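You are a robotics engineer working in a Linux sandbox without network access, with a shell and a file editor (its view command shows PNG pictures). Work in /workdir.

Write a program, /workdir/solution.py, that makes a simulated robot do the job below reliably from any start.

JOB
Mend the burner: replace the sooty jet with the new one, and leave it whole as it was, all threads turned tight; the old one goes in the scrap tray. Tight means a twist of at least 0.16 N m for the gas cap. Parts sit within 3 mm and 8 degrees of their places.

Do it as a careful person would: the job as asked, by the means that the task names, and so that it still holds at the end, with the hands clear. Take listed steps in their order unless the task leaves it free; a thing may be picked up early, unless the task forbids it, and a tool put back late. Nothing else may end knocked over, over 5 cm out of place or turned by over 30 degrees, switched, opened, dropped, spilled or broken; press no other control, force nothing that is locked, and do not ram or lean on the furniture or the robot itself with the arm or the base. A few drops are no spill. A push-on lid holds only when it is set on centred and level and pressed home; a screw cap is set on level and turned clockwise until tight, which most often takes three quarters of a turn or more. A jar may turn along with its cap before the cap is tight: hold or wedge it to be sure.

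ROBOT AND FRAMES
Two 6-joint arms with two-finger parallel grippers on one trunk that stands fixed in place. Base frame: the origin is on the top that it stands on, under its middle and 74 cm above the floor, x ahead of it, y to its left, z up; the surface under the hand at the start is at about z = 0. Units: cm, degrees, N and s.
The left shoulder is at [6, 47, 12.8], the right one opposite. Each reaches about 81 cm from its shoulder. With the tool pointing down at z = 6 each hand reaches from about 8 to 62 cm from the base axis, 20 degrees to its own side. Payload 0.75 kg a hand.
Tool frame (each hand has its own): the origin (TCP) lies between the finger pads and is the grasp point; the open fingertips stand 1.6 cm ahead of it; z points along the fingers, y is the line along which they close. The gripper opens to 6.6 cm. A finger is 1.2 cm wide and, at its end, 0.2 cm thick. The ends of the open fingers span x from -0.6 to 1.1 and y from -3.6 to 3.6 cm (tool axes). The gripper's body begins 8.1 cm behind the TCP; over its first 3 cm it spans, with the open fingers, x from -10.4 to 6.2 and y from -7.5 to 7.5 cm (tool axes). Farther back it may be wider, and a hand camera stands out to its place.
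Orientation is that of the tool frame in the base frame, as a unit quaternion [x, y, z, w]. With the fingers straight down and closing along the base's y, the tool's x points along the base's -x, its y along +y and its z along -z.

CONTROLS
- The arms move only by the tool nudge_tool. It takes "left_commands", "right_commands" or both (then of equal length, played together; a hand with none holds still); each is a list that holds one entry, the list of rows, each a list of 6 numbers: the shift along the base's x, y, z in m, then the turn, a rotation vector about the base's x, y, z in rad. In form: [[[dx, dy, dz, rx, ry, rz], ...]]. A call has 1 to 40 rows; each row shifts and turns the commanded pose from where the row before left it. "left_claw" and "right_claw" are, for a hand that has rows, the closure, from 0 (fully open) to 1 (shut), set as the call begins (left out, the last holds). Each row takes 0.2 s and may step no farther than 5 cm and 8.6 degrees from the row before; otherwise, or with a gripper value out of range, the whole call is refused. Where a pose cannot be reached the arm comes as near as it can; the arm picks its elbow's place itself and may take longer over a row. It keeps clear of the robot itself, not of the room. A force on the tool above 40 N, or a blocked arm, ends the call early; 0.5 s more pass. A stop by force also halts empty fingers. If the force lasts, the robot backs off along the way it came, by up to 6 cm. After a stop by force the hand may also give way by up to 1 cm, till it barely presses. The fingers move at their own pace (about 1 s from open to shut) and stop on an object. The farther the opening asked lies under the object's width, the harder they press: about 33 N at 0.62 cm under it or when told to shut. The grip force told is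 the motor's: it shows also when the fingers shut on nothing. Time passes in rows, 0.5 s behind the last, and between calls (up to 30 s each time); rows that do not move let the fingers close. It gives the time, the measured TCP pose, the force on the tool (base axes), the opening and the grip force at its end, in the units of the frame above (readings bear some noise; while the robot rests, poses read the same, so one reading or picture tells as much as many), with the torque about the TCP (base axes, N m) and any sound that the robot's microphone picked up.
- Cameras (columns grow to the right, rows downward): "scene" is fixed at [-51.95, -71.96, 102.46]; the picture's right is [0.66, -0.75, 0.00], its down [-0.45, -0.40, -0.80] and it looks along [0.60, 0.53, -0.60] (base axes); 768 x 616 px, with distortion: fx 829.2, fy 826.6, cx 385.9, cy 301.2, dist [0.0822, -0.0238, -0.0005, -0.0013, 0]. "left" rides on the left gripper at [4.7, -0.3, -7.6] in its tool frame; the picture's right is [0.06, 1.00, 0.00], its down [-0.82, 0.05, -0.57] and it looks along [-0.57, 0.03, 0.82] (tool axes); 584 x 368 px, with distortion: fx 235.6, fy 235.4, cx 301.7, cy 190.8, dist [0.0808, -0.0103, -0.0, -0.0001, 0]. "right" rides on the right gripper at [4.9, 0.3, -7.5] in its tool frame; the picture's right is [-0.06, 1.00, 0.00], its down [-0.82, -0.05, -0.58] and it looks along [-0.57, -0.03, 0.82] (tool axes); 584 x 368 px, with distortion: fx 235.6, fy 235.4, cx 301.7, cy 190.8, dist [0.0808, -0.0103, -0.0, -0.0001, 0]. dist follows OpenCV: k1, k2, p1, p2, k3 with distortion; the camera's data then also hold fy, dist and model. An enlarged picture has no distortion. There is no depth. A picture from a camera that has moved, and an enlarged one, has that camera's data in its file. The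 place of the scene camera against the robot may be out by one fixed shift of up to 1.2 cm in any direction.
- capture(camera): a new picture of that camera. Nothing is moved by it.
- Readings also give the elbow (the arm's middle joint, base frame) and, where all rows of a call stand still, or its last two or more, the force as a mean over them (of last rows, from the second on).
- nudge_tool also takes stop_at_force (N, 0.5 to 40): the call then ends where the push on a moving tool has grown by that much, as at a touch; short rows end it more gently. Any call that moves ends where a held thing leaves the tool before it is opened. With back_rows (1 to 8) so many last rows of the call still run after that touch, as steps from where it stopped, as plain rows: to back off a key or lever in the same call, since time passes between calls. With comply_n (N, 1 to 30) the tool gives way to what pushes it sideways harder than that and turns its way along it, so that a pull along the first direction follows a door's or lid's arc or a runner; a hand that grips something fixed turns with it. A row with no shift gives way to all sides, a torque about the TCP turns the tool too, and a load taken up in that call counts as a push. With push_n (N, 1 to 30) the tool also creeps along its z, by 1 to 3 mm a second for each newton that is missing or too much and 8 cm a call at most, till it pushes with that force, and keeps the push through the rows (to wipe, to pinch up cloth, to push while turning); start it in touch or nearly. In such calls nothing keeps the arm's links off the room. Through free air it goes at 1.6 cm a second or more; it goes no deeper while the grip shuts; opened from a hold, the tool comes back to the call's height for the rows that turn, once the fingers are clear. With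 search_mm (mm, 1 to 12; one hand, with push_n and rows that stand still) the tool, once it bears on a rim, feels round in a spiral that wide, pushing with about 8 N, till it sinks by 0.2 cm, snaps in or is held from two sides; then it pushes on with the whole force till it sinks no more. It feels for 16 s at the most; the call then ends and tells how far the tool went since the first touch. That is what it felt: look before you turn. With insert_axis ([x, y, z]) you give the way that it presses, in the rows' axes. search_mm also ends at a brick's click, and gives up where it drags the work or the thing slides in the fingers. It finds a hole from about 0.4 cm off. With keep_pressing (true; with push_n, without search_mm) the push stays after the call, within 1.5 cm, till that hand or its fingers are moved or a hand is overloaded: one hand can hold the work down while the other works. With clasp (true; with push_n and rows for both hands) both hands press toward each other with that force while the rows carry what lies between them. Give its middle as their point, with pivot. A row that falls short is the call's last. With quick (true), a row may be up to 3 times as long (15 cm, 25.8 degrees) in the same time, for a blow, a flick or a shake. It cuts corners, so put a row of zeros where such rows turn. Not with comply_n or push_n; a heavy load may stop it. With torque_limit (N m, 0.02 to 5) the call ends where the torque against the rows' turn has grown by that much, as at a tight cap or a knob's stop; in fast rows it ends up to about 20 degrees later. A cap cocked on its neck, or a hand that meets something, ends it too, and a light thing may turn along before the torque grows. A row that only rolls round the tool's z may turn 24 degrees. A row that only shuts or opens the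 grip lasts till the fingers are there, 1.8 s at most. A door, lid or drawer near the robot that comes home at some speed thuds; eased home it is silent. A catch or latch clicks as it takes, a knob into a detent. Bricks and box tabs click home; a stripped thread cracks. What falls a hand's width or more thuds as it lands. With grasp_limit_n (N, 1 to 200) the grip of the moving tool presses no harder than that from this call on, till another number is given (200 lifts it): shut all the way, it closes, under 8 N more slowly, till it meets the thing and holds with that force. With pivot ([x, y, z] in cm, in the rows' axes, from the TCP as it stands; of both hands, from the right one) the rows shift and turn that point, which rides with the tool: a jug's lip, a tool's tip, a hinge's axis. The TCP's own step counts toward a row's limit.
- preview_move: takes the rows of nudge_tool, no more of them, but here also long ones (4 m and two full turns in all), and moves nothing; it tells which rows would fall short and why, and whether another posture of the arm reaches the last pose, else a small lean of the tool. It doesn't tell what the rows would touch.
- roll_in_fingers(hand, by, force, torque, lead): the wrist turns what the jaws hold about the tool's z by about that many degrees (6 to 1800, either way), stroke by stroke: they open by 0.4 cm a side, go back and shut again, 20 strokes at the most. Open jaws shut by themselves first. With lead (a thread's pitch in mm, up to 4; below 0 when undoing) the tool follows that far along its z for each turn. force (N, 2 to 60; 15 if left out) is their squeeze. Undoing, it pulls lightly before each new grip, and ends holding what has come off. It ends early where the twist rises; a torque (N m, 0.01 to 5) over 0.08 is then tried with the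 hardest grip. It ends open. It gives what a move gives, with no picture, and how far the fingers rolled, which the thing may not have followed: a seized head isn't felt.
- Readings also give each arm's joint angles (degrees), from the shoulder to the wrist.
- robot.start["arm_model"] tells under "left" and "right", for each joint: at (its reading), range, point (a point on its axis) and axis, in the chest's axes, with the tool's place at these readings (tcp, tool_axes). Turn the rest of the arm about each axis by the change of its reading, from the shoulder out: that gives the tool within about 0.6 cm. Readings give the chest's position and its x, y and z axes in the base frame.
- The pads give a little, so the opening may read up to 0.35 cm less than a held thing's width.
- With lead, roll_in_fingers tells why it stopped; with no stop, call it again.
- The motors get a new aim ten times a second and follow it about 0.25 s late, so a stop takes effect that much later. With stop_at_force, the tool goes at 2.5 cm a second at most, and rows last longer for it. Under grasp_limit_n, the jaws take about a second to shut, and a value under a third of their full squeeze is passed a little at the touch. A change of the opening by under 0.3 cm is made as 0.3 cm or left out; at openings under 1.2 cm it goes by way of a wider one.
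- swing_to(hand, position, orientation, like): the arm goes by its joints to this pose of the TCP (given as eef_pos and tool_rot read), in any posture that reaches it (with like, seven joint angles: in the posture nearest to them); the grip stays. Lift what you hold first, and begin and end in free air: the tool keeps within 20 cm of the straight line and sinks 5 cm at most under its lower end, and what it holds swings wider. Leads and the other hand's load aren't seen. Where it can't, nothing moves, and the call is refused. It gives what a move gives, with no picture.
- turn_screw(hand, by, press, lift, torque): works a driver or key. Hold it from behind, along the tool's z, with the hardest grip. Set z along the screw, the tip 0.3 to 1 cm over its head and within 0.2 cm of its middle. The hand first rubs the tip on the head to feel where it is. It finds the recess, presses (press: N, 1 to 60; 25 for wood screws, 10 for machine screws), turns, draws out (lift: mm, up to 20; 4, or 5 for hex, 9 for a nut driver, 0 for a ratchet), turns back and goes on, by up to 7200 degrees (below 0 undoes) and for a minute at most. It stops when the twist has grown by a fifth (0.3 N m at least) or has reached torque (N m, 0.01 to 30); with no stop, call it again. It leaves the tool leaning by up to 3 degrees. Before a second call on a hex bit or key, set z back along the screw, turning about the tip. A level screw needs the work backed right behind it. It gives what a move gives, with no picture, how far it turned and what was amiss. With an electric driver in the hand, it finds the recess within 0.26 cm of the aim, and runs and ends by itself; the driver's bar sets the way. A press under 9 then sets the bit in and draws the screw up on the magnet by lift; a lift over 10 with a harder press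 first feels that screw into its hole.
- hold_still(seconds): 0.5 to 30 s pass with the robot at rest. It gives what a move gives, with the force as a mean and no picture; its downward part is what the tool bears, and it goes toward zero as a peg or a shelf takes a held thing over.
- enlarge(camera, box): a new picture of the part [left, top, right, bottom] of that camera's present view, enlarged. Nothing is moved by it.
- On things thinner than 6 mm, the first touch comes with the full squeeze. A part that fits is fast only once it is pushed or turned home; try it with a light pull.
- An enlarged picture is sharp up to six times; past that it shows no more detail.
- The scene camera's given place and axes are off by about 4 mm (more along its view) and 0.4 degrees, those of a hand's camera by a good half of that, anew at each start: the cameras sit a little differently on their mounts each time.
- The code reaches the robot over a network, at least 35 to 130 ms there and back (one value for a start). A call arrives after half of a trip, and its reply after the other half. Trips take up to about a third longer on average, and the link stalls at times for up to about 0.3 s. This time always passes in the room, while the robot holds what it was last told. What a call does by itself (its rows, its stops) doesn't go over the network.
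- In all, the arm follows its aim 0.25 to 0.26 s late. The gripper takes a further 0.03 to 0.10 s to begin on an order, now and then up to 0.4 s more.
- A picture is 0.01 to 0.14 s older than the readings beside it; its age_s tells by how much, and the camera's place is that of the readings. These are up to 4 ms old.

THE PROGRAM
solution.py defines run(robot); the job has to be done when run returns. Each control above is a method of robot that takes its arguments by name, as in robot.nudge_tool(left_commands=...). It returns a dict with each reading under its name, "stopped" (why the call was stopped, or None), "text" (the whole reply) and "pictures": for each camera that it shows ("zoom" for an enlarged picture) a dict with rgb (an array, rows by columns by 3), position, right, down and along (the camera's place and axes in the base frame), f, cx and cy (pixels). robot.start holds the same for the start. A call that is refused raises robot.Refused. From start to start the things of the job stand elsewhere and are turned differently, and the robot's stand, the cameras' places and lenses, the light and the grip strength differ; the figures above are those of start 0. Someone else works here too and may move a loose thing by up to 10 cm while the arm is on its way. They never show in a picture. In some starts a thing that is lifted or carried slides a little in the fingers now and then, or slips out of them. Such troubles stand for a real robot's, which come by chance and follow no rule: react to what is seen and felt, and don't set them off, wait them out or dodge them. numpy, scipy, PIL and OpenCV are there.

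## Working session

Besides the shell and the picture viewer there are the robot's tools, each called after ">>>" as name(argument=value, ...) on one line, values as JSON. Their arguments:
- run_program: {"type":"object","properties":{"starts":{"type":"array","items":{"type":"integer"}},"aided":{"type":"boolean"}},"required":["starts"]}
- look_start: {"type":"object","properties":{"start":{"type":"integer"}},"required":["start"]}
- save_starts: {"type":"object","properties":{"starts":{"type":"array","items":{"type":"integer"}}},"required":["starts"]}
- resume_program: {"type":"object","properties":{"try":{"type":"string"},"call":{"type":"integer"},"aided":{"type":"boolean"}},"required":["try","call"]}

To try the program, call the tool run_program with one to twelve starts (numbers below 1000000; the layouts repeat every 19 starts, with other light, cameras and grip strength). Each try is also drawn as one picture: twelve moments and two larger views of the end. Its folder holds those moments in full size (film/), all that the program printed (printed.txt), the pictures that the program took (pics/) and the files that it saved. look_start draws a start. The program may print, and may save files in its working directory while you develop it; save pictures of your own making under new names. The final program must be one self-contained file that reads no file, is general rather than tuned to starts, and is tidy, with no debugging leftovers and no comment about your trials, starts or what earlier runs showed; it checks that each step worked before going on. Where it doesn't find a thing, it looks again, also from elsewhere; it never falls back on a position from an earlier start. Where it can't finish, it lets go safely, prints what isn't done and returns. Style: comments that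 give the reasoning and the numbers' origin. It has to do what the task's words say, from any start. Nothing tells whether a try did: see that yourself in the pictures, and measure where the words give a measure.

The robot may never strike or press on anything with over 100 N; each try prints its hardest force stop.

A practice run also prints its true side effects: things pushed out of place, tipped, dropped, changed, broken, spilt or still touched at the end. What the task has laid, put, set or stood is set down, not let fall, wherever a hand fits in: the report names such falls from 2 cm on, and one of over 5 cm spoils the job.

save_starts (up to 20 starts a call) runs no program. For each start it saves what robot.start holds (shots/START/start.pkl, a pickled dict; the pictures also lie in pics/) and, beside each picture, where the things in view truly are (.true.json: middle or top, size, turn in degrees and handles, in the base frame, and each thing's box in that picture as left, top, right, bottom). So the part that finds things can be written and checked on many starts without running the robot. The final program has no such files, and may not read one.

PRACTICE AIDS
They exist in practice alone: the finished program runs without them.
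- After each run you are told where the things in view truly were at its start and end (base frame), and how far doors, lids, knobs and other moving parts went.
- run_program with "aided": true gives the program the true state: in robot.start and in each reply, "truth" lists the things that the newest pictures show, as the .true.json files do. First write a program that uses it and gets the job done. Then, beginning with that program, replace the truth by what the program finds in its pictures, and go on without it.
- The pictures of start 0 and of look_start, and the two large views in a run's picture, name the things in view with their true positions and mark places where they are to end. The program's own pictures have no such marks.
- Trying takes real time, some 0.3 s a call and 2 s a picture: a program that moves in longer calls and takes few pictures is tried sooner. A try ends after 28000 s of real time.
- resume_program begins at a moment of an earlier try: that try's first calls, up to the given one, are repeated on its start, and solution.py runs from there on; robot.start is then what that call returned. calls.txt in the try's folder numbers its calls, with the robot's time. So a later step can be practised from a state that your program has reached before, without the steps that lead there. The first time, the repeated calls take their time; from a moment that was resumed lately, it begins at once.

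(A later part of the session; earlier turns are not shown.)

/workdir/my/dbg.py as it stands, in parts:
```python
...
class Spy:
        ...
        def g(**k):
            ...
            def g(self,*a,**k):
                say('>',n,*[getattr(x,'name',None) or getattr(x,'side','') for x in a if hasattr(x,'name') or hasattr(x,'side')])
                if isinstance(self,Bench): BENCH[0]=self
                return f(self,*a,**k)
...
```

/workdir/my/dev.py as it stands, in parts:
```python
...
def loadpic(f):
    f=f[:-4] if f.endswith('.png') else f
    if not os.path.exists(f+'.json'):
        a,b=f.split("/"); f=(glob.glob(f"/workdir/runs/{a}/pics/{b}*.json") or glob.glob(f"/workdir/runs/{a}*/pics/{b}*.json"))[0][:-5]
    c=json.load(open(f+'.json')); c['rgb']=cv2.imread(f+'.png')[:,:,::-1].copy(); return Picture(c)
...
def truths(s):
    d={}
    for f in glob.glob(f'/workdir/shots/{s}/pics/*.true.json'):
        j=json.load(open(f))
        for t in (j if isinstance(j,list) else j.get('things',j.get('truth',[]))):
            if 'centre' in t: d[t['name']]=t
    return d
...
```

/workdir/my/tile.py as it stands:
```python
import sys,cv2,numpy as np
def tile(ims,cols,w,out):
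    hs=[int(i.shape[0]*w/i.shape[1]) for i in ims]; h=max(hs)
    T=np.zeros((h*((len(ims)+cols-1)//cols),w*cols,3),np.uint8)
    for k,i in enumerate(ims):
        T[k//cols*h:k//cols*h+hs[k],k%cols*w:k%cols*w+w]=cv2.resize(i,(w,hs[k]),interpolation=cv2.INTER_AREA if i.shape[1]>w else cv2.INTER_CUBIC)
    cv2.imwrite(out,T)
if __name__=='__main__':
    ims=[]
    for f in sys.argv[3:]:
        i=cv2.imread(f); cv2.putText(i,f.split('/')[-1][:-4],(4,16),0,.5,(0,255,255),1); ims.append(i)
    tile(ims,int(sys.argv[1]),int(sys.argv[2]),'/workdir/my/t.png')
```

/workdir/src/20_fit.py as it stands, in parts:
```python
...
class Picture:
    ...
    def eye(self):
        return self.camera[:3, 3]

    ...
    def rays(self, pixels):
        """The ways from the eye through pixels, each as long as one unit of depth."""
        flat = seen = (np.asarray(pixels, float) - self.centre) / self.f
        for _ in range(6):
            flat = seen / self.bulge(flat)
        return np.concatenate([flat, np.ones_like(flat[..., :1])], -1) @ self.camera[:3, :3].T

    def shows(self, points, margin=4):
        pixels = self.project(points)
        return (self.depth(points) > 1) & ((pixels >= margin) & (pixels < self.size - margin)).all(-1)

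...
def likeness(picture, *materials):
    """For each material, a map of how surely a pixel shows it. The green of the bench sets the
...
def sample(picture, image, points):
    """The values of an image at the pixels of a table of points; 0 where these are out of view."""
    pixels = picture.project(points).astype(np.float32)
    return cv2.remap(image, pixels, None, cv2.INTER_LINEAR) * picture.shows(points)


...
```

>>> run_program(starts=[20,22,25,27,28,29,30,31], aided=true)

```text
start 20: the program ran to its end; ended at 838 s after 427 calls; force stops 0; side effects: none; picture: runs/025_start20/film.png
truly, at the start (base frame, cm): new jet middle [44.5, -18.5, 0.6], turned -82.0 degrees; gas cap middle [27.0, 2.0, 15.8], turned -90.0 degrees; scrap tray top [27.0, 38.0, 0.4], turned -90.0 degrees; scrap tray middle [27.0, 38.0, 1.4], turned -90.0 degrees; leaflet middle [63.1, 10.3, 13.3], turned -96.0 degrees
truly, at the end (base frame, cm): gas cap middle [27.0, 2.0, 15.8], turned -71.0 degrees; sooty jet middle [26.9, 38.1, 1.0], turned 4.0 degrees; scrap tray top [27.0, 38.0, 0.4], turned -90.0 degrees; scrap tray middle [27.0, 38.0, 1.4], turned -90.0 degrees
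truly, parts that move: ball valve lever turns from 90 (shut) to 0 (open) degrees: 0 at the start, 0 to 0 on the way, 0 at the end
The burner is mended, and the sooty jet lies in the scrap tray.

start 22: the program ran to its end; ended at 313 s after 175 calls; force stops 0; side effects: gas cap on the floor; picture: runs/025_start22/film.png
truly, at the start (base frame, cm): new jet middle [16.7, -12.5, 0.6], turned 83.0 degrees; gas cap middle [22.0, 2.0, 15.8], turned -90.0 degrees; scrap tray top [22.0, 38.0, 0.4], turned -90.0 degrees; scrap tray middle [22.0, 38.0, 1.4], turned -90.0 degrees; ball valve lever middle [63.2, -52.0, 4.8], turned to 0.0 degrees (shut 90.0, open 0.0)
truly, at the end (base frame, cm): new jet middle [16.7, -12.5, 0.6], turned 83.0 degrees; gas filter middle [22.0, 2.0, 15.7], turned -90.0 degrees; sooty jet middle [22.0, 2.0, 12.8], turned -90.0 degrees; scrap tray middle [22.0, 38.0, 1.4], turned -90.0 degrees; ball valve lever middle [63.2, -52.0, 4.8], turned to 0.0 degrees (shut 90.0, open 0.0)
truly, parts that move: ball valve lever turns from 90 (shut) to 0 (open) degrees: 0 at the start, 0 to 0 on the way, 0 at the end
Stopped because the gas cap is not to be found. Not done: take the gas cap off; stand the filter in the rack; lay the sooty jet in the scrap tray; fit the new jet; fit the filter; screw the gas cap on tight; check the scrap tray.

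start 25: the program ran to its end; ended at 513 s after 279 calls; force stops 0; side effects: none; picture: runs/025_start25/film.png
truly, at the start (base frame, cm): new jet middle [10.7, -13.2, 0.6], turned -139.0 degrees; gas cap middle [27.0, 2.0, 15.8], turned -90.0 degrees; scrap tray top [27.0, 38.0, 0.4], turned -90.0 degrees; scrap tray middle [27.0, 38.0, 1.4], turned -90.0 degrees; leaflet middle [58.7, -0.1, 13.3], turned -70.0 degrees
truly, at the end (base frame, cm): new jet middle [27.0, 2.0, 12.8], turned -120.0 degrees; gas filter middle [29.9, -26.8, 0.8], turned -159.0 degrees; gas cap middle [9.0, 18.3, 3.1], turned -110.0 degrees; sooty jet middle [26.9, 38.0, 1.0], turned -95.0 degrees; scrap tray top [27.0, 38.0, 0.4], turned -90.0 degrees; scrap tray middle [27.0, 38.0, 1.4], turned -90.0 degrees
Stopped because no grasp takes the gas filter from where it is to where it should go. Not done: fit the filter; screw the gas cap on tight; check the scrap tray.

start 27: the program ran to its end; ended at 778 s after 413 calls; force stops 0; side effects: none; picture: runs/025_start27/film.png
truly, at the start (base frame, cm): new jet middle [13.1, -28.0, 0.6], turned -112.0 degrees; gas cap middle [27.0, 2.0, 15.8], turned -90.0 degrees; scrap tray top [27.0, 38.0, 0.4], turned -90.0 degrees; scrap tray middle [27.0, 38.0, 1.4], turned -90.0 degrees
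truly, at the end (base frame, cm): gas cap middle [27.0, 2.0, 15.8], turned -174.0 degrees; sooty jet middle [26.9, 38.0, 1.0], turned -94.0 degrees; scrap tray top [27.0, 38.0, 0.4], turned -90.0 degrees; scrap tray middle [27.0, 38.0, 1.4], turned -90.0 degrees
truly, parts that move: ball valve lever turns from 90 (shut) to 0 (open) degrees: 0 at the start, 0 to 0 on the way, 0 at the end
The burner is mended, and the sooty jet lies in the scrap tray.

start 28: the program ran to its end; ended at 792 s after 435 calls; force stops 0; side effects: none; picture: runs/025_start28/film.png
truly, at the start (base frame, cm): new jet middle [34.0, -14.3, 0.6], turned -148.0 degrees; gas cap middle [27.0, -3.0, 15.8], turned -90.0 degrees; scrap tray top [27.0, 33.0, 0.4], turned -90.0 degrees; scrap tray middle [27.0, 33.0, 1.4], turned -90.0 degrees; leaflet middle [52.9, -1.4, 13.3], turned -100.0 degrees
truly, at the end (base frame, cm): gas cap middle [27.0, -3.0, 15.8], turned -133.0 degrees; sooty jet middle [26.8, 32.5, 1.0], turned -91.0 degrees; scrap tray top [27.0, 33.0, 0.4], turned -90.0 degrees; scrap tray middle [27.0, 33.0, 1.4], turned -90.0 degrees
The burner is mended, and the sooty jet lies in the scrap tray.

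start 29: the program ran to its end; ended at 643 s after 329 calls; force stops 2, the hardest at 40 N; side effects: none; picture: runs/025_start29/film.png
truly, at the start (base frame, cm): new jet middle [38.5, 4.4, 0.6], turned -57.0 degrees; gas cap middle [27.0, 2.0, 15.8], turned -90.0 degrees; scrap tray top [27.0, 38.0, 0.4], turned -90.0 degrees; scrap tray middle [27.0, 38.0, 1.4], turned -90.0 degrees
truly, at the end (base frame, cm): new jet middle [27.0, 2.0, 12.8], turned -151.0 degrees; gas cap middle [9.5, 18.0, 3.1], turned -178.0 degrees; sooty jet middle [26.8, 37.5, 1.0], turned -100.0 degrees; scrap tray top [27.0, 38.0, 0.4], turned -90.0 degrees; scrap tray middle [27.0, 38.0, 1.4], turned -90.0 degrees
truly, parts that move: ball valve lever turns from 90 (shut) to 0 (open) degrees: 0 at the start, 0 to 0 on the way, 0 at the end
Stopped because the right arm finds no free way. Not done: fit the filter; screw the gas cap on tight; check the scrap tray.

start 30: the program ran to its end; ended at 425 s after 216 calls; force stops 0; side effects: none; picture: runs/025_start30/film.png
truly, at the start (base frame, cm): new jet middle [16.9, 0.9, 0.6], turned 80.0 degrees; gas cap middle [27.0, 2.0, 15.8], turned -90.0 degrees; scrap tray top [27.0, 38.0, 0.4], turned -90.0 degrees; scrap tray middle [27.0, 38.0, 1.4], turned -90.0 degrees
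truly, at the end (base frame, cm): new jet middle [24.2, 0.5, 1.2], turned -114.0 degrees; gas filter middle [27.0, -36.0, 4.8], turned -92.0 degrees; gas cap middle [10.3, -18.3, 3.1], turned 174.0 degrees; sooty jet middle [26.9, 38.0, 1.0], turned 95.0 degrees; scrap tray top [27.0, 38.0, 0.4], turned -90.0 degrees; scrap tray middle [27.0, 38.0, 1.4], turned -90.0 degrees
truly, parts that move: ball valve lever turns from 90 (shut) to 0 (open) degrees: 0 at the start, 0 to 0 on the way, 0 at the end
Stopped because no grasp takes the new jet from where it is to where it should go. Not done: fit the new jet; fit the filter; screw the gas cap on tight; check the scrap tray.

start 31: the program ran to its end; ended at 842 s after 455 calls; force stops 0; side effects: none; picture: runs/025_start31/film.png
truly, at the start (base frame, cm): new jet middle [9.3, -15.1, 0.6], turned 160.0 degrees; gas cap middle [22.0, -13.0, 15.8], turned -90.0 degrees; scrap tray top [22.0, 23.0, 0.4], turned -90.0 degrees; leaflet middle [52.6, -16.8, 13.3], turned -91.0 degrees; scrap tray middle [22.0, 23.0, 1.4], turned -90.0 degrees
truly, at the end (base frame, cm): gas cap middle [22.0, -13.0, 15.8], turned -151.0 degrees; sooty jet middle [22.4, 22.9, 1.0], turned -96.0 degrees; scrap tray top [22.0, 23.0, 0.4], turned -90.0 degrees; scrap tray middle [22.0, 23.0, 1.4], turned -90.0 degrees; leaflet middle [52.6, -16.8, 13.3], turned -91.0 degrees
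truly, parts that move: ball valve lever turns from 90 (shut) to 0 (open) degrees: 0 at the start, 0 to 0 on the way, 0 at the end
The burner is mended, and the sooty jet lies in the scrap tray.
```

```bash
cd /workdir; for s in 25 29 30; do echo == $s; grep -B16 -m1 FAILED runs/025_start$s/log.txt | grep -v "travel miss" | cut -c1-210; done; python3 my/sum.py runs/025_start29 | tail -22
```

```text
== 25
 492.6 #268     nudge r 6  F [-10.  -6.  -5.] Tz -0.0 op 1.41 
 492.6 #268 DROP gas filter [ 30.72 -32.82  18.66]
 493.8 #269     truth gas filter [29.9, -26.8, 0.8] -159.0 90
 493.8 #269     nudge r 2 {'right_claw': 0.63} F [-7. -4. -2.] Tz -0.03 op 2.41  heard: thud
 495.2 #270     nudge r 2 {'right_claw': 1.0} F [-9. -5. -5.] Tz -0.01 op 0.0 
 496.3 #271     hold_ r 0 {'seconds': 0.5} F [-10.  -5.  -5.] Tz -0.02 op 0.0 
 497.1 #272     nudge r 1  F [-8. -5. -4.] Tz -0.02 op 0.0 
 497.1 #272 > find_again gas filter
 497.1 #272 > seek gas filter
 498.8 #274     nudge r 4  F [ 1. -0. -8.] Tz 0.04 op 0.0 
 500.6 #275     nudge r 2 {'right_claw': 0.0} F [ 0.  1. -4.] Tz -0.02 op 6.55 
 503.0 #277     nudge r 8  F [-9. -7. -0.] Tz -0.03 op 6.55 
 503.0 #278   fit62 FILTER sup 0.76 at [ 30.43 -27.23   0.66] moved [-0.37  0.37 -0.12] rot [  1.3  -0.4 -69.8] z [ 0.35 -0.94 -0.01] 1.2s
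 503.0 #278 > pick gas filter
 503.0 #278 FAILED bring_gasfilter Failed('no grasp takes the gas filter from where it is to where it should go')
== 29
 616.3 #315 > park left
 619.3 #316     nudge l 9  F [10. -2.  9.] Tz 0.06 op 3.44 
 622.1 #317     nudge r 11  F [8. 4. 9.] Tz -0.04 op 6.56 
 624.8 #319     nudge r 9  F [ -5. -11.  -8.] Tz -0.04 op 6.56 
 626.8 #321     nudge r 6  F [-4. -8. -4.] Tz 0.07 op 6.56 
 629.5 #323     nudge r 9  F [0. 1. 5.] Tz 0.01 op 6.56 
 629.5 #324   fit78 FILTER sup 0.24 at [24.8  -3.35  1.28] moved [ 0.   -0.15 -0.01] rot [ -1.2   0.  179.9] z [-1.    0.   -0.01] 1.1s
 635.2 #325     nudge r 17  F [2. 2. 4.] Tz 0.05 op 6.56 STOP stopped in row 17 (right hand): the arm was blocked (upper arm on something outside); the commanded pose is now the measured one
 637.1 #326     nudge r 4  F [-1.  4.  3.] Tz -0.08 op 6.56 STOP stopped in row 4 (right hand): the force on the tool passed its limit at 40 N (the readings are from after the stop); the commanded pose is now t
 639.0 #327     nudge r 4  F [3. 1. 5.] Tz 0.0 op 6.56 STOP stopped in row 4 (right hand): the force on the tool passed its limit at 40 N (the readings are from after the stop); the commanded pose is now the me
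 640.7 #328     nudge r 4  F [2. 4. 7.] Tz 0.11 op 6.56 STOP stopped in row 4 (right hand): the arm was blocked (upper arm on something outside); the commanded pose is now the measured one
 640.7 #328 FAILED bring_gasfilter Failed('the right arm finds no free way')
== 30
 401.8 #205     nudge l 6  F [ 2. -4. -6.] Tz 0.07 op 1.51 
 401.8 #205 DROP new jet [17.6   1.46 18.84]
 403.1 #206     truth new jet [24.2, 0.5, 1.2] -114.0 100
 403.1 #206     nudge l 2 {'left_claw': 0.62} F [ 0.  0. -8.] Tz -0.01 op 2.52  heard: thud
 404.5 #207     nudge l 2 {'left_claw': 1.0} F [ 1. -1. -7.] Tz 0.01 op 0.0 
 405.6 #208     hold_ l 0 {'seconds': 0.5} F [ 2. -1. -5.] Tz 0.04 op 0.0 
 406.4 #209     nudge l 1  F [ 2. -2. -5.] Tz 0.03 op 0.0 
 406.4 #209 > find_again new jet
 406.4 #209 > seek new jet
 408.8 #211     nudge l 7  F [ 0. -1. -8.] Tz -0.06 op 0.0 
 410.6 #212     nudge l 2 {'left_claw': 0.0} F [-0. -2. -5.] Tz 0.01 op 6.6 
 414.3 #214     nudge l 14  F [-4. 17. -4.] Tz -0.04 op 6.6 
 414.3 #215   fit47 NEW_JET sup 0.72 at [24.28  0.7   0.99] moved [ 1.48 -0.5   0.37] rot [-26.1 -10.5 160.8] z [-0.95  0.29 -0.15] 1.0s
 414.3 #215 > pick new jet
 414.3 #215 FAILED bring_newjet Failed('no grasp takes the new jet from where it is to where it should go')
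 509.2 #256   fit62 FILTER sup 0.14 at [ 27.79 -25.55   4.48] moved [ 0.4   0.26 -0.22]
 511.4 #259   fit64 FILTER sup 0.13 at [ 27.38 -26.09   4.46] moved [-0.01 -0.28 -0.24]
 514.1 #262   fit66 FILTER sup 0.14 at [ 27.16 -25.9    4.82] moved [-0.23 -0.1   0.12]
 514.1 #262 > seek gas filter
 528.0 #270   fit67 FILTER sup 0.23 at [31.6   4.34  1.31] moved [-0.   -1.26  0.03]
 534.5 #272   fit68 FILTER sup 0.23 at [24.05 -3.48  1.32] moved [-0.75  0.12  0.03]
 538.7 #274   fit69 FILTER sup 0.37 at [26.27  2.36  1.34] moved [ 1.47 -1.24  0.05]
 550.6 #279   fit70 FILTER sup 0.21 at [28.82 -2.81  1.09] moved [-0.78 -0.01 -0.19]
 559.8 #285   fit71 FILTER sup 0.26 at [25.78 -2.95  1.6 ] moved [0.58 0.65 0.32]
 569.4 #288   fit72 FILTER sup 0.11 at [24.89  4.86  1.61] moved [0.09 0.06 0.33]
 580.6 #293   fit73 FILTER sup 0.28 at [28.56 -2.9   1.04] moved [-0.64  0.7  -0.24]
 584.1 #295   fit74 FILTER sup 0.31 at [24.91 -3.43  1.31] moved [0.11 0.17 0.02]
 590.8 #299   fit75 FILTER sup 0.20 at [24.   -3.34  1.34] moved [-0.8  -0.14  0.05]
 605.4 #308   fit76 FILTER sup 0.15 at [24.47  3.66  1.18] moved [ 0.07  0.06 -0.1 ]
 609.8 #310   fit77 FILTER sup 0.19 at [24.86  7.69  1.26] moved [ 0.46  0.49 -0.02]
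 629.5 #324   fit78 FILTER sup 0.24 at [24.8  -3.35  1.28] moved [ 0.   -0.15 -0.01]
 635.2 #325     nudge r 17  F [2. 2. 4.] Tz 0.05 op 6.56 STOP  17 : the arm was blocked (upper arm on something outside)
 637.1 #326     nudge r 4  F [-1.  4.  3.] Tz -0.08 op 6.56 STOP  4 : the force on the tool passed its limit at 40 N (the readings are from after the stop)
 639.0 #327     nudge r 4  F [3. 1. 5.] Tz 0.0 op 6.56 STOP  4 : the force on the tool passed its limit at 40 N (the readings are from after the stop)
 640.7 #328     nudge r 4  F [2. 4. 7.] Tz 0.11 op 6.56 STOP  4 : the arm was blocked (upper arm on something outside)
 640.7 #328 FAILED bring_gasfilter Failed('the right arm finds no free way')
 640.7 #328 FAILED install_gasfilter Failed('the right arm finds no free way')
```

```bash
cd /workdir; grep -n "DROP gas filter" -A4 runs/025_start29/log.txt | tail -6 | cut -c1-160; grep "truth gas filter" runs/025_start29/log.txt | tail -3; ls runs/025_start29/film; ls runs/025_start29/pics | tail -8
```

```text
--
482: 498.9 #248 DROP gas filter [ 28.34 -24.33  15.49]
483- 500.1 #249     truth gas filter [12.2, -15.3, 0.8] 144.0 90
484- 500.1 #249     nudge r 2 {'right_claw': 0.64} F [ 2.  1. -6.] Tz 0.03 op 2.4  heard: thud
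485- 501.6 #250     truth gas filter [-1.9, -5.4, 0.8] -52.0 90
486- 501.6 #250     nudge r 2 {'right_claw': 1.0} F [ 1. -0. -7.] Tz 0.02 op 0.0 
 498.9 #248     truth gas filter [28.1, -24.6, 15.5] 35.0 1
 500.1 #249     truth gas filter [12.2, -15.3, 0.8] 144.0 90
 501.6 #250     truth gas filter [-1.9, -5.4, 0.8] -52.0 90
00_0s.png
01_32s.png
02_61s.png
03_92s.png
04_136s.png
05_173s.png
06_250s.png
07_305s.png
08_409s.png
09_515s.png
10_575s.png
11_643s.png
359_right.json
359_right.png
361_right.json
361_right.png
363_right.json
363_right.png
365_zoom.json
365_zoom.png
```

View /workdir/runs/025_start29/film.png

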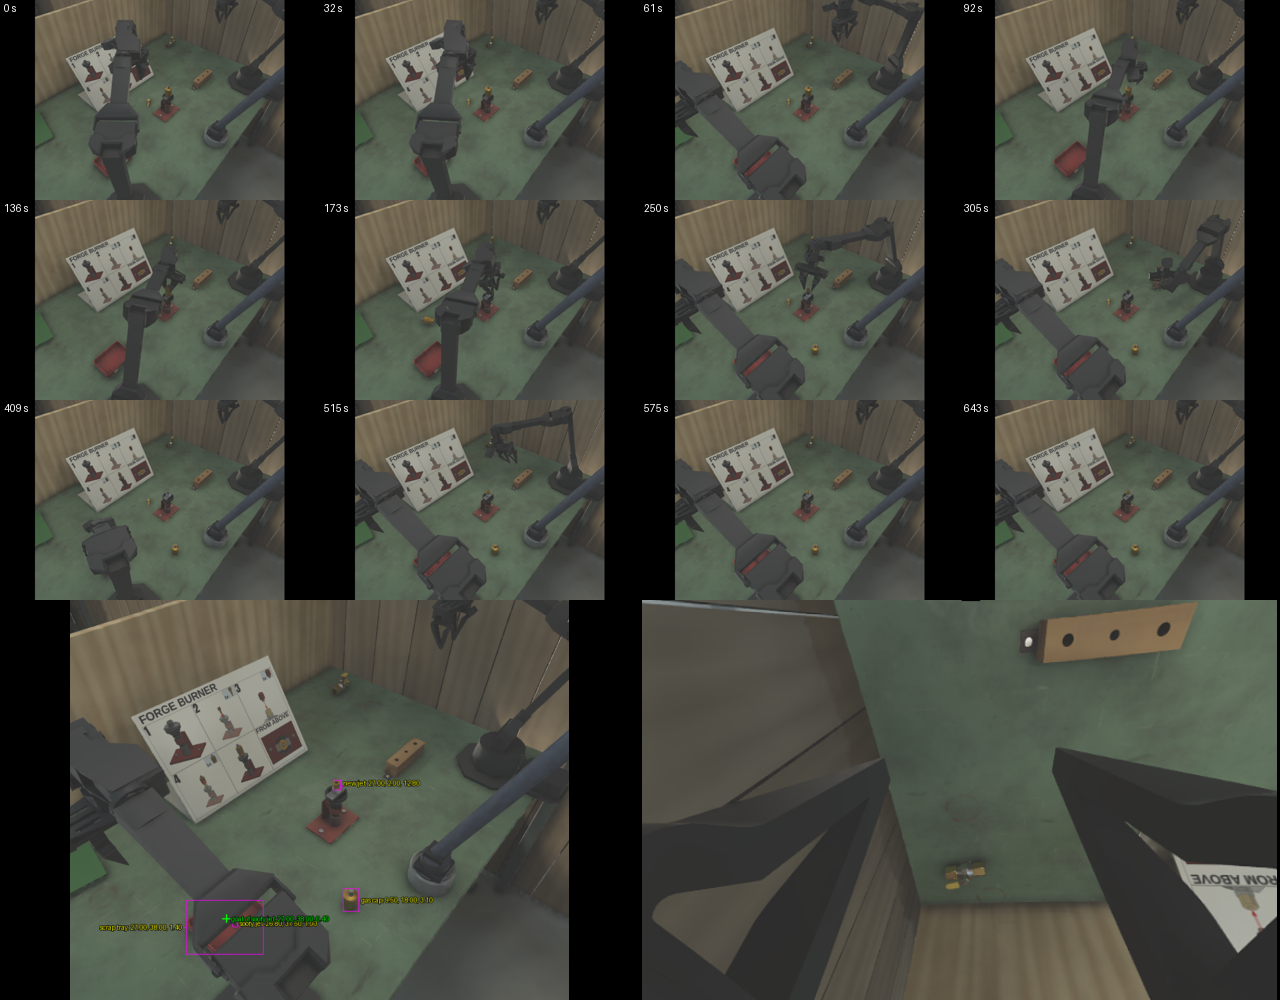

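```bash
cd /workdir; python3 my/tile.py 5 400 $(for i in $(seq 0 18); do ls shots/$i/pics/*scene.png; done); cat > solution.py <<'EOF'
def run(robot):
    for k in ('right_elbow','right_joint angles','right_eef_pos'): print(k, robot.start[k])
    p=robot.capture(camera='scene')
EOF
```

```text
(no output)
```

>>> resume_program(try="025_start29", call=328, aided=true)

```text
start 29: the program ran to its end; ended at 641 s after 1 calls; force stops 2, the hardest at 40 N; side effects: none; picture: runs/026_start29/film.png
truly, at the start (base frame, cm): new jet middle [38.5, 4.4, 0.6], turned -57.0 degrees; gas cap middle [27.0, 2.0, 15.8], turned -90.0 degrees; scrap tray top [27.0, 38.0, 0.4], turned -90.0 degrees; scrap tray middle [27.0, 38.0, 1.4], turned -90.0 degrees
truly, at the end (base frame, cm): new jet middle [27.0, 2.0, 12.8], turned -151.0 degrees; gas filter middle [-1.9, -5.4, 0.8], turned -52.0 degrees; gas cap middle [9.5, 18.0, 3.1], turned -178.0 degrees; sooty jet middle [26.8, 37.5, 1.0], turned -100.0 degrees; scrap tray top [27.0, 38.0, 0.4], turned -90.0 degrees; scrap tray middle [27.0, 38.0, 1.4], turned -90.0 degrees
truly, parts that move: ball valve lever turns from 90 (shut) to 0 (open) degrees: 0 at the start, 0 to 0 on the way, 0 at the end
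right_elbow [-6.7, -58.1, 38.28]
right_joint angles [41.0, -44.7, 0.0, 112.5, -1.8, 114.4, -2.6]
right_eef_pos [14.04, -40.78, 29.71]
```

View /workdir/my/t.png

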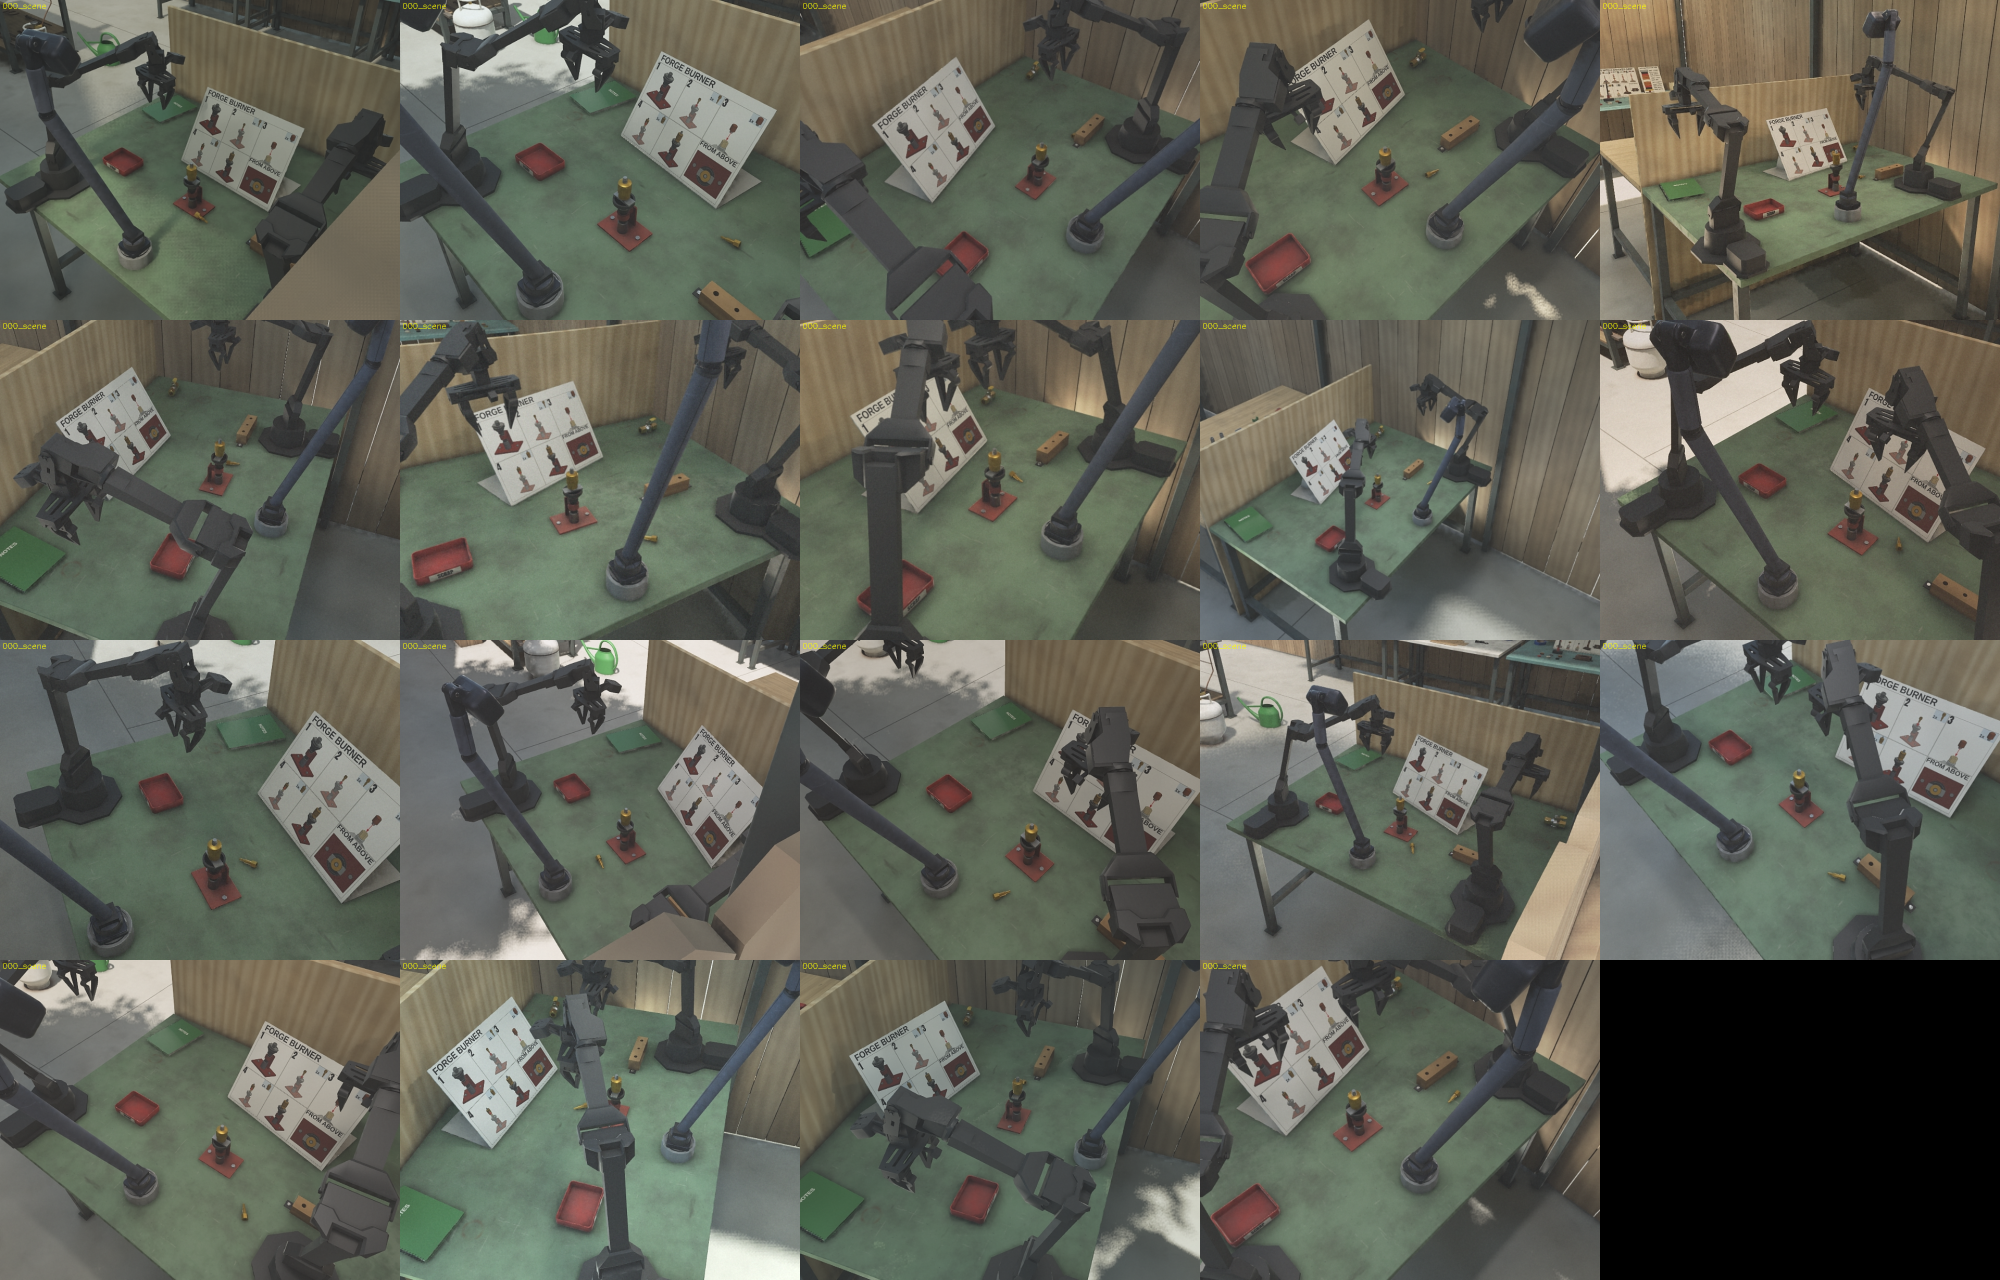

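```bash
cd /workdir/my; cat > t46.py <<'EOF'
from dev import *
for s in range(19):
    out=[]
    for cam in ('right','scene','left'):
        p=loadpic(glob.glob(f'/workdir/shots/{s}/pics/*_{cam}.png')[0]); m=likeness(p,'table')[0]
        out.append((p,m))
    def green(P):
        v=np.max([np.where(p.shows(P),sample(p,m,P),-1) for p,m in out],0); return v
    ys=np.arange(-100,100,.5); xs=np.arange(-30,110,.5)
    P=np.dstack([*np.meshgrid(xs,ys,indexing='ij'),np.zeros((len(xs),len(ys)))]); g=green(P)>.5
    gy=g[(xs>15)&(xs<60)].mean(0); gx=g[:,(ys>-50)&(ys<40)].mean(1)
    t=truths(s); print(s,'y',ys[gy>.15][[0,-1]],'x',xs[gx>.12][[0,-1]],'burner',t['gas cap']['centre'][:2],'valve',t.get('ball valve lever',{}).get('centre'))
    if s in (10,4,16,2): cv2.imwrite(f'a{[10,4,16,2].index(s)}.png',cv2.resize(sample(out[1][0],out[1][0].smooth[:,:,1].copy(),P)[::-1,::-1],None,fx=1,fy=1))
EOF
OMP_NUM_THREADS=1 python3 t46.py; cd ..; python3 my/tile.py 2 900 shots/4/pics/*scene.png shots/8/pics/*scene.png
```

```text
0 y [-99.  70.] x [-14. 106.] burner [27.0, 2.0] valve None
1 y [-99.   67.5] x [-10.5  88.5] burner [27.0, 2.0] valve None
2 y [-100.   57.] x [-28.5  84.5] burner [22.0, -8.0] valve None
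3 y [-99.  72.] x [-30.  89.] burner [22.0, 2.0] valve [63.2, -52.0, 4.8]
4 y [-84.   53.5] x [-14.5  98. ] burner [22.0, -13.0] valve None
5 y [-100.   55.] x [-30.   81.5] burner [22.0, -13.0] valve None
6 y [-100.   72.] x [-9.5 87.5] burner [27.0, 2.0] valve None
7 y [-70.   56.5] x [-21.  79.] burner [22.0, -3.0] valve None
8 y [-99.   67.5] x [-21.   83.5] burner [27.0, 2.0] valve None
9 y [-67.5  63. ] x [-16.  86.] burner [27.0, -3.0] valve None
10 y [-98.5  69.5] x [-8.  81.5] burner [27.0, 2.0] valve None
11 y [-66.   69.5] x [-7.  82.5] burner [27.0, 2.0] valve None
12 y [-77.   52.5] x [-14.5  80. ] burner [22.0, -13.0] valve None
13 y [-99.5  64.5] x [-30.   80.5] burner [22.0, -3.0] valve [63.2, -57.0, 4.8]
14 y [-64.  66.] x [-13.  78.] burner [22.0, -3.0] valve None
15 y [-83.   54.5] x [-17.5  76.5] burner [22.0, -13.0] valve None
16 y [-73.5  58. ] x [-23.5  77. ] burner [22.0, -8.0] valve None
17 y [-100.   57.] x [-24.5  97.5] burner [27.0, -8.0] valve None
18 y [-65.5  65. ] x [-30.   75.5] burner [22.0, 2.0] valve None[ WARN:0@2.119] global loadsave.cpp:1063 imwrite_ Unsupported depth image for selected encoder is fallbacked to CV_8U.
```

View /workdir/my/t.png

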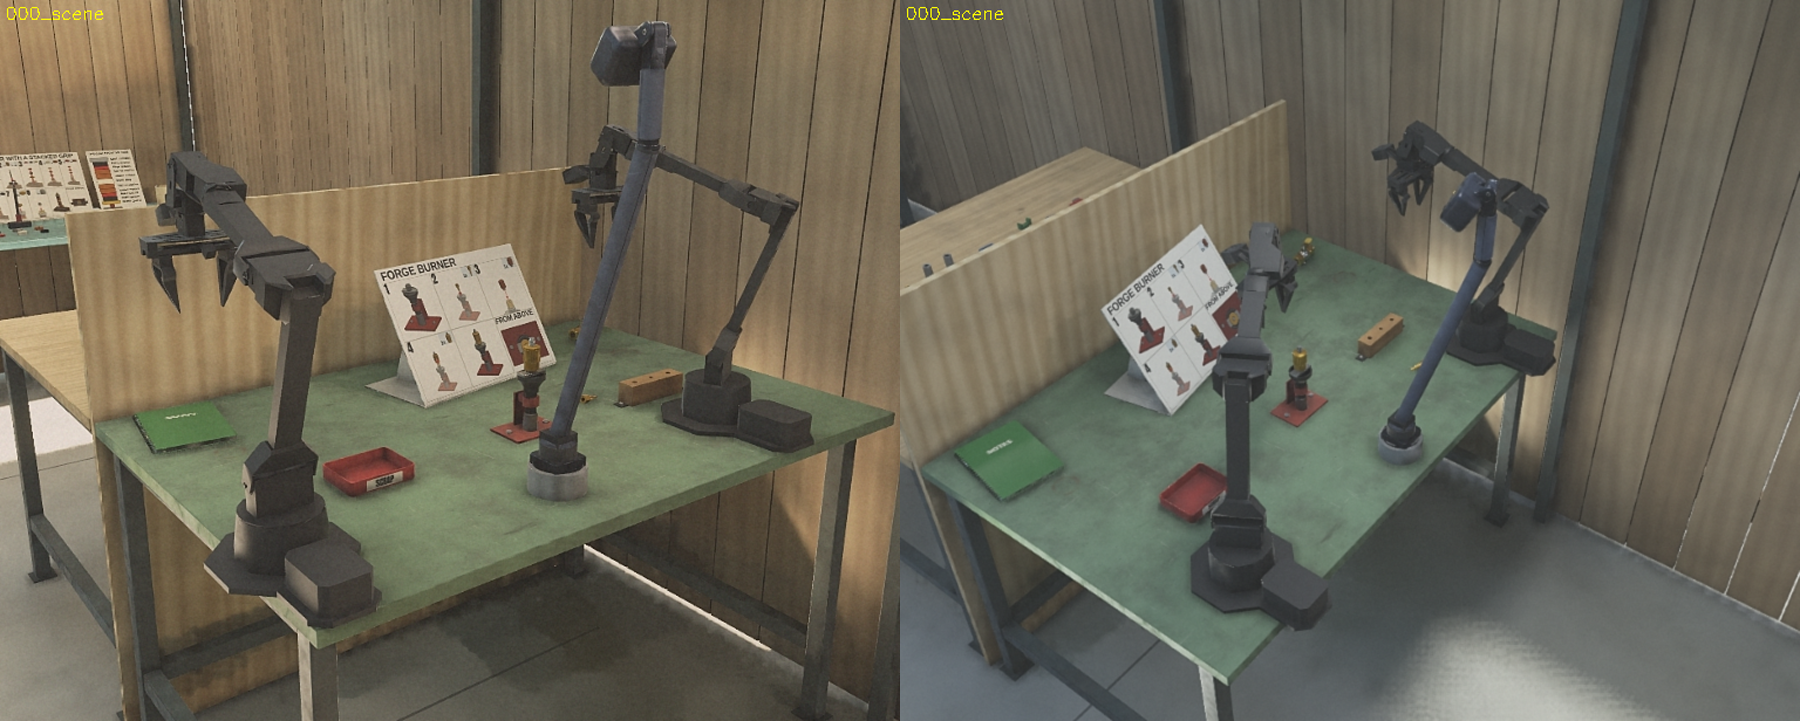

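```bash
cd /workdir/my; cat > t47.py <<'EOF'
from dev import *
def onz(s,px,z):
    p=loadpic(glob.glob(f'/workdir/shots/{s}/pics/*_scene.png')[0]); k=p.size[0]/900
    r=p.rays(np.array(px,float)*k); return p.eye+r*((z-p.eye[2])/r[:,2:])
print('8 wall',onz(8,[(680,530),(760,568),(890,632)],-74)); print('8 post',onz(8,[(635,517),(648,522),(655,515)],-74))
print('8 table corners',onz(8,[(22,468),(328,678),(655,335),(410,230)],0)); print('8 board foot',onz(8,[(30,450),(150,375)],0))
print('4 wall',onz(4,[(600,553),(770,645),(880,700)],-74)); print('4 corners',onz(4,[(97,425),(315,632),(893,412)],0),onz(4,[(110,420),(350,365)],0))
def ony(s,px,y):
    p=loadpic(glob.glob(f'/workdir/shots/{s}/pics/*_scene.png')[0]); k=p.size[0]/900
    r=p.rays(np.array(px,float)*k); return p.eye+r*((y-p.eye[1])/r[:,1:2])
print('mast',ony(4,[(556,490),(562,440),(648,150),(655,30),(595,60),(610,85)],0))
print('mast8',ony(8,[(500,450),(505,410),(580,265),(588,185),(545,215)],0))
EOF
OMP_NUM_THREADS=1 python3 t47.py
```

```text
8 wall [[-22.324 -70.541 -74.   ]
 [-47.565 -70.831 -74.   ]
 [-84.284 -70.538 -74.   ]]
8 post [[ -8.725 -67.189 -74.   ]
 [-12.936 -67.699 -74.   ]
 [-13.36  -71.643 -74.   ]]
8 table corners [[ 83.223  65.388   0.   ]
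 [ -7.305  66.118   0.   ]
 [ -7.998 -61.935   0.   ]
 [ 77.909 -67.033   0.   ]]
8 board foot [[86.817 60.871  0.   ]
 [86.439 27.3    0.   ]]
4 wall [[ 77.97  -90.886 -74.   ]
 [ 18.652 -92.188 -74.   ]
 [ -9.368 -94.442 -74.   ]]
4 corners [[ 78.815  51.284   0.   ]
 [-11.474  51.744   0.   ]
 [ -9.962 -82.825   0.   ]] [[80.089 48.359  0.   ]
 [83.288 -9.027  0.   ]]
mast [[  0.257   0.      1.062]
 [ -0.792   0.     10.402]
 [-15.723   0.     58.129]
 [-15.572   0.     73.558]
 [ -4.644   0.     69.833]
 [ -7.86    0.     66.505]]
mast8 [[ -0.19    0.      1.282]
 [ -1.059   0.     13.755]
 [-15.875   0.     56.789]
 [-15.909   0.     73.204]
 [ -7.789   0.     64.599]]
```

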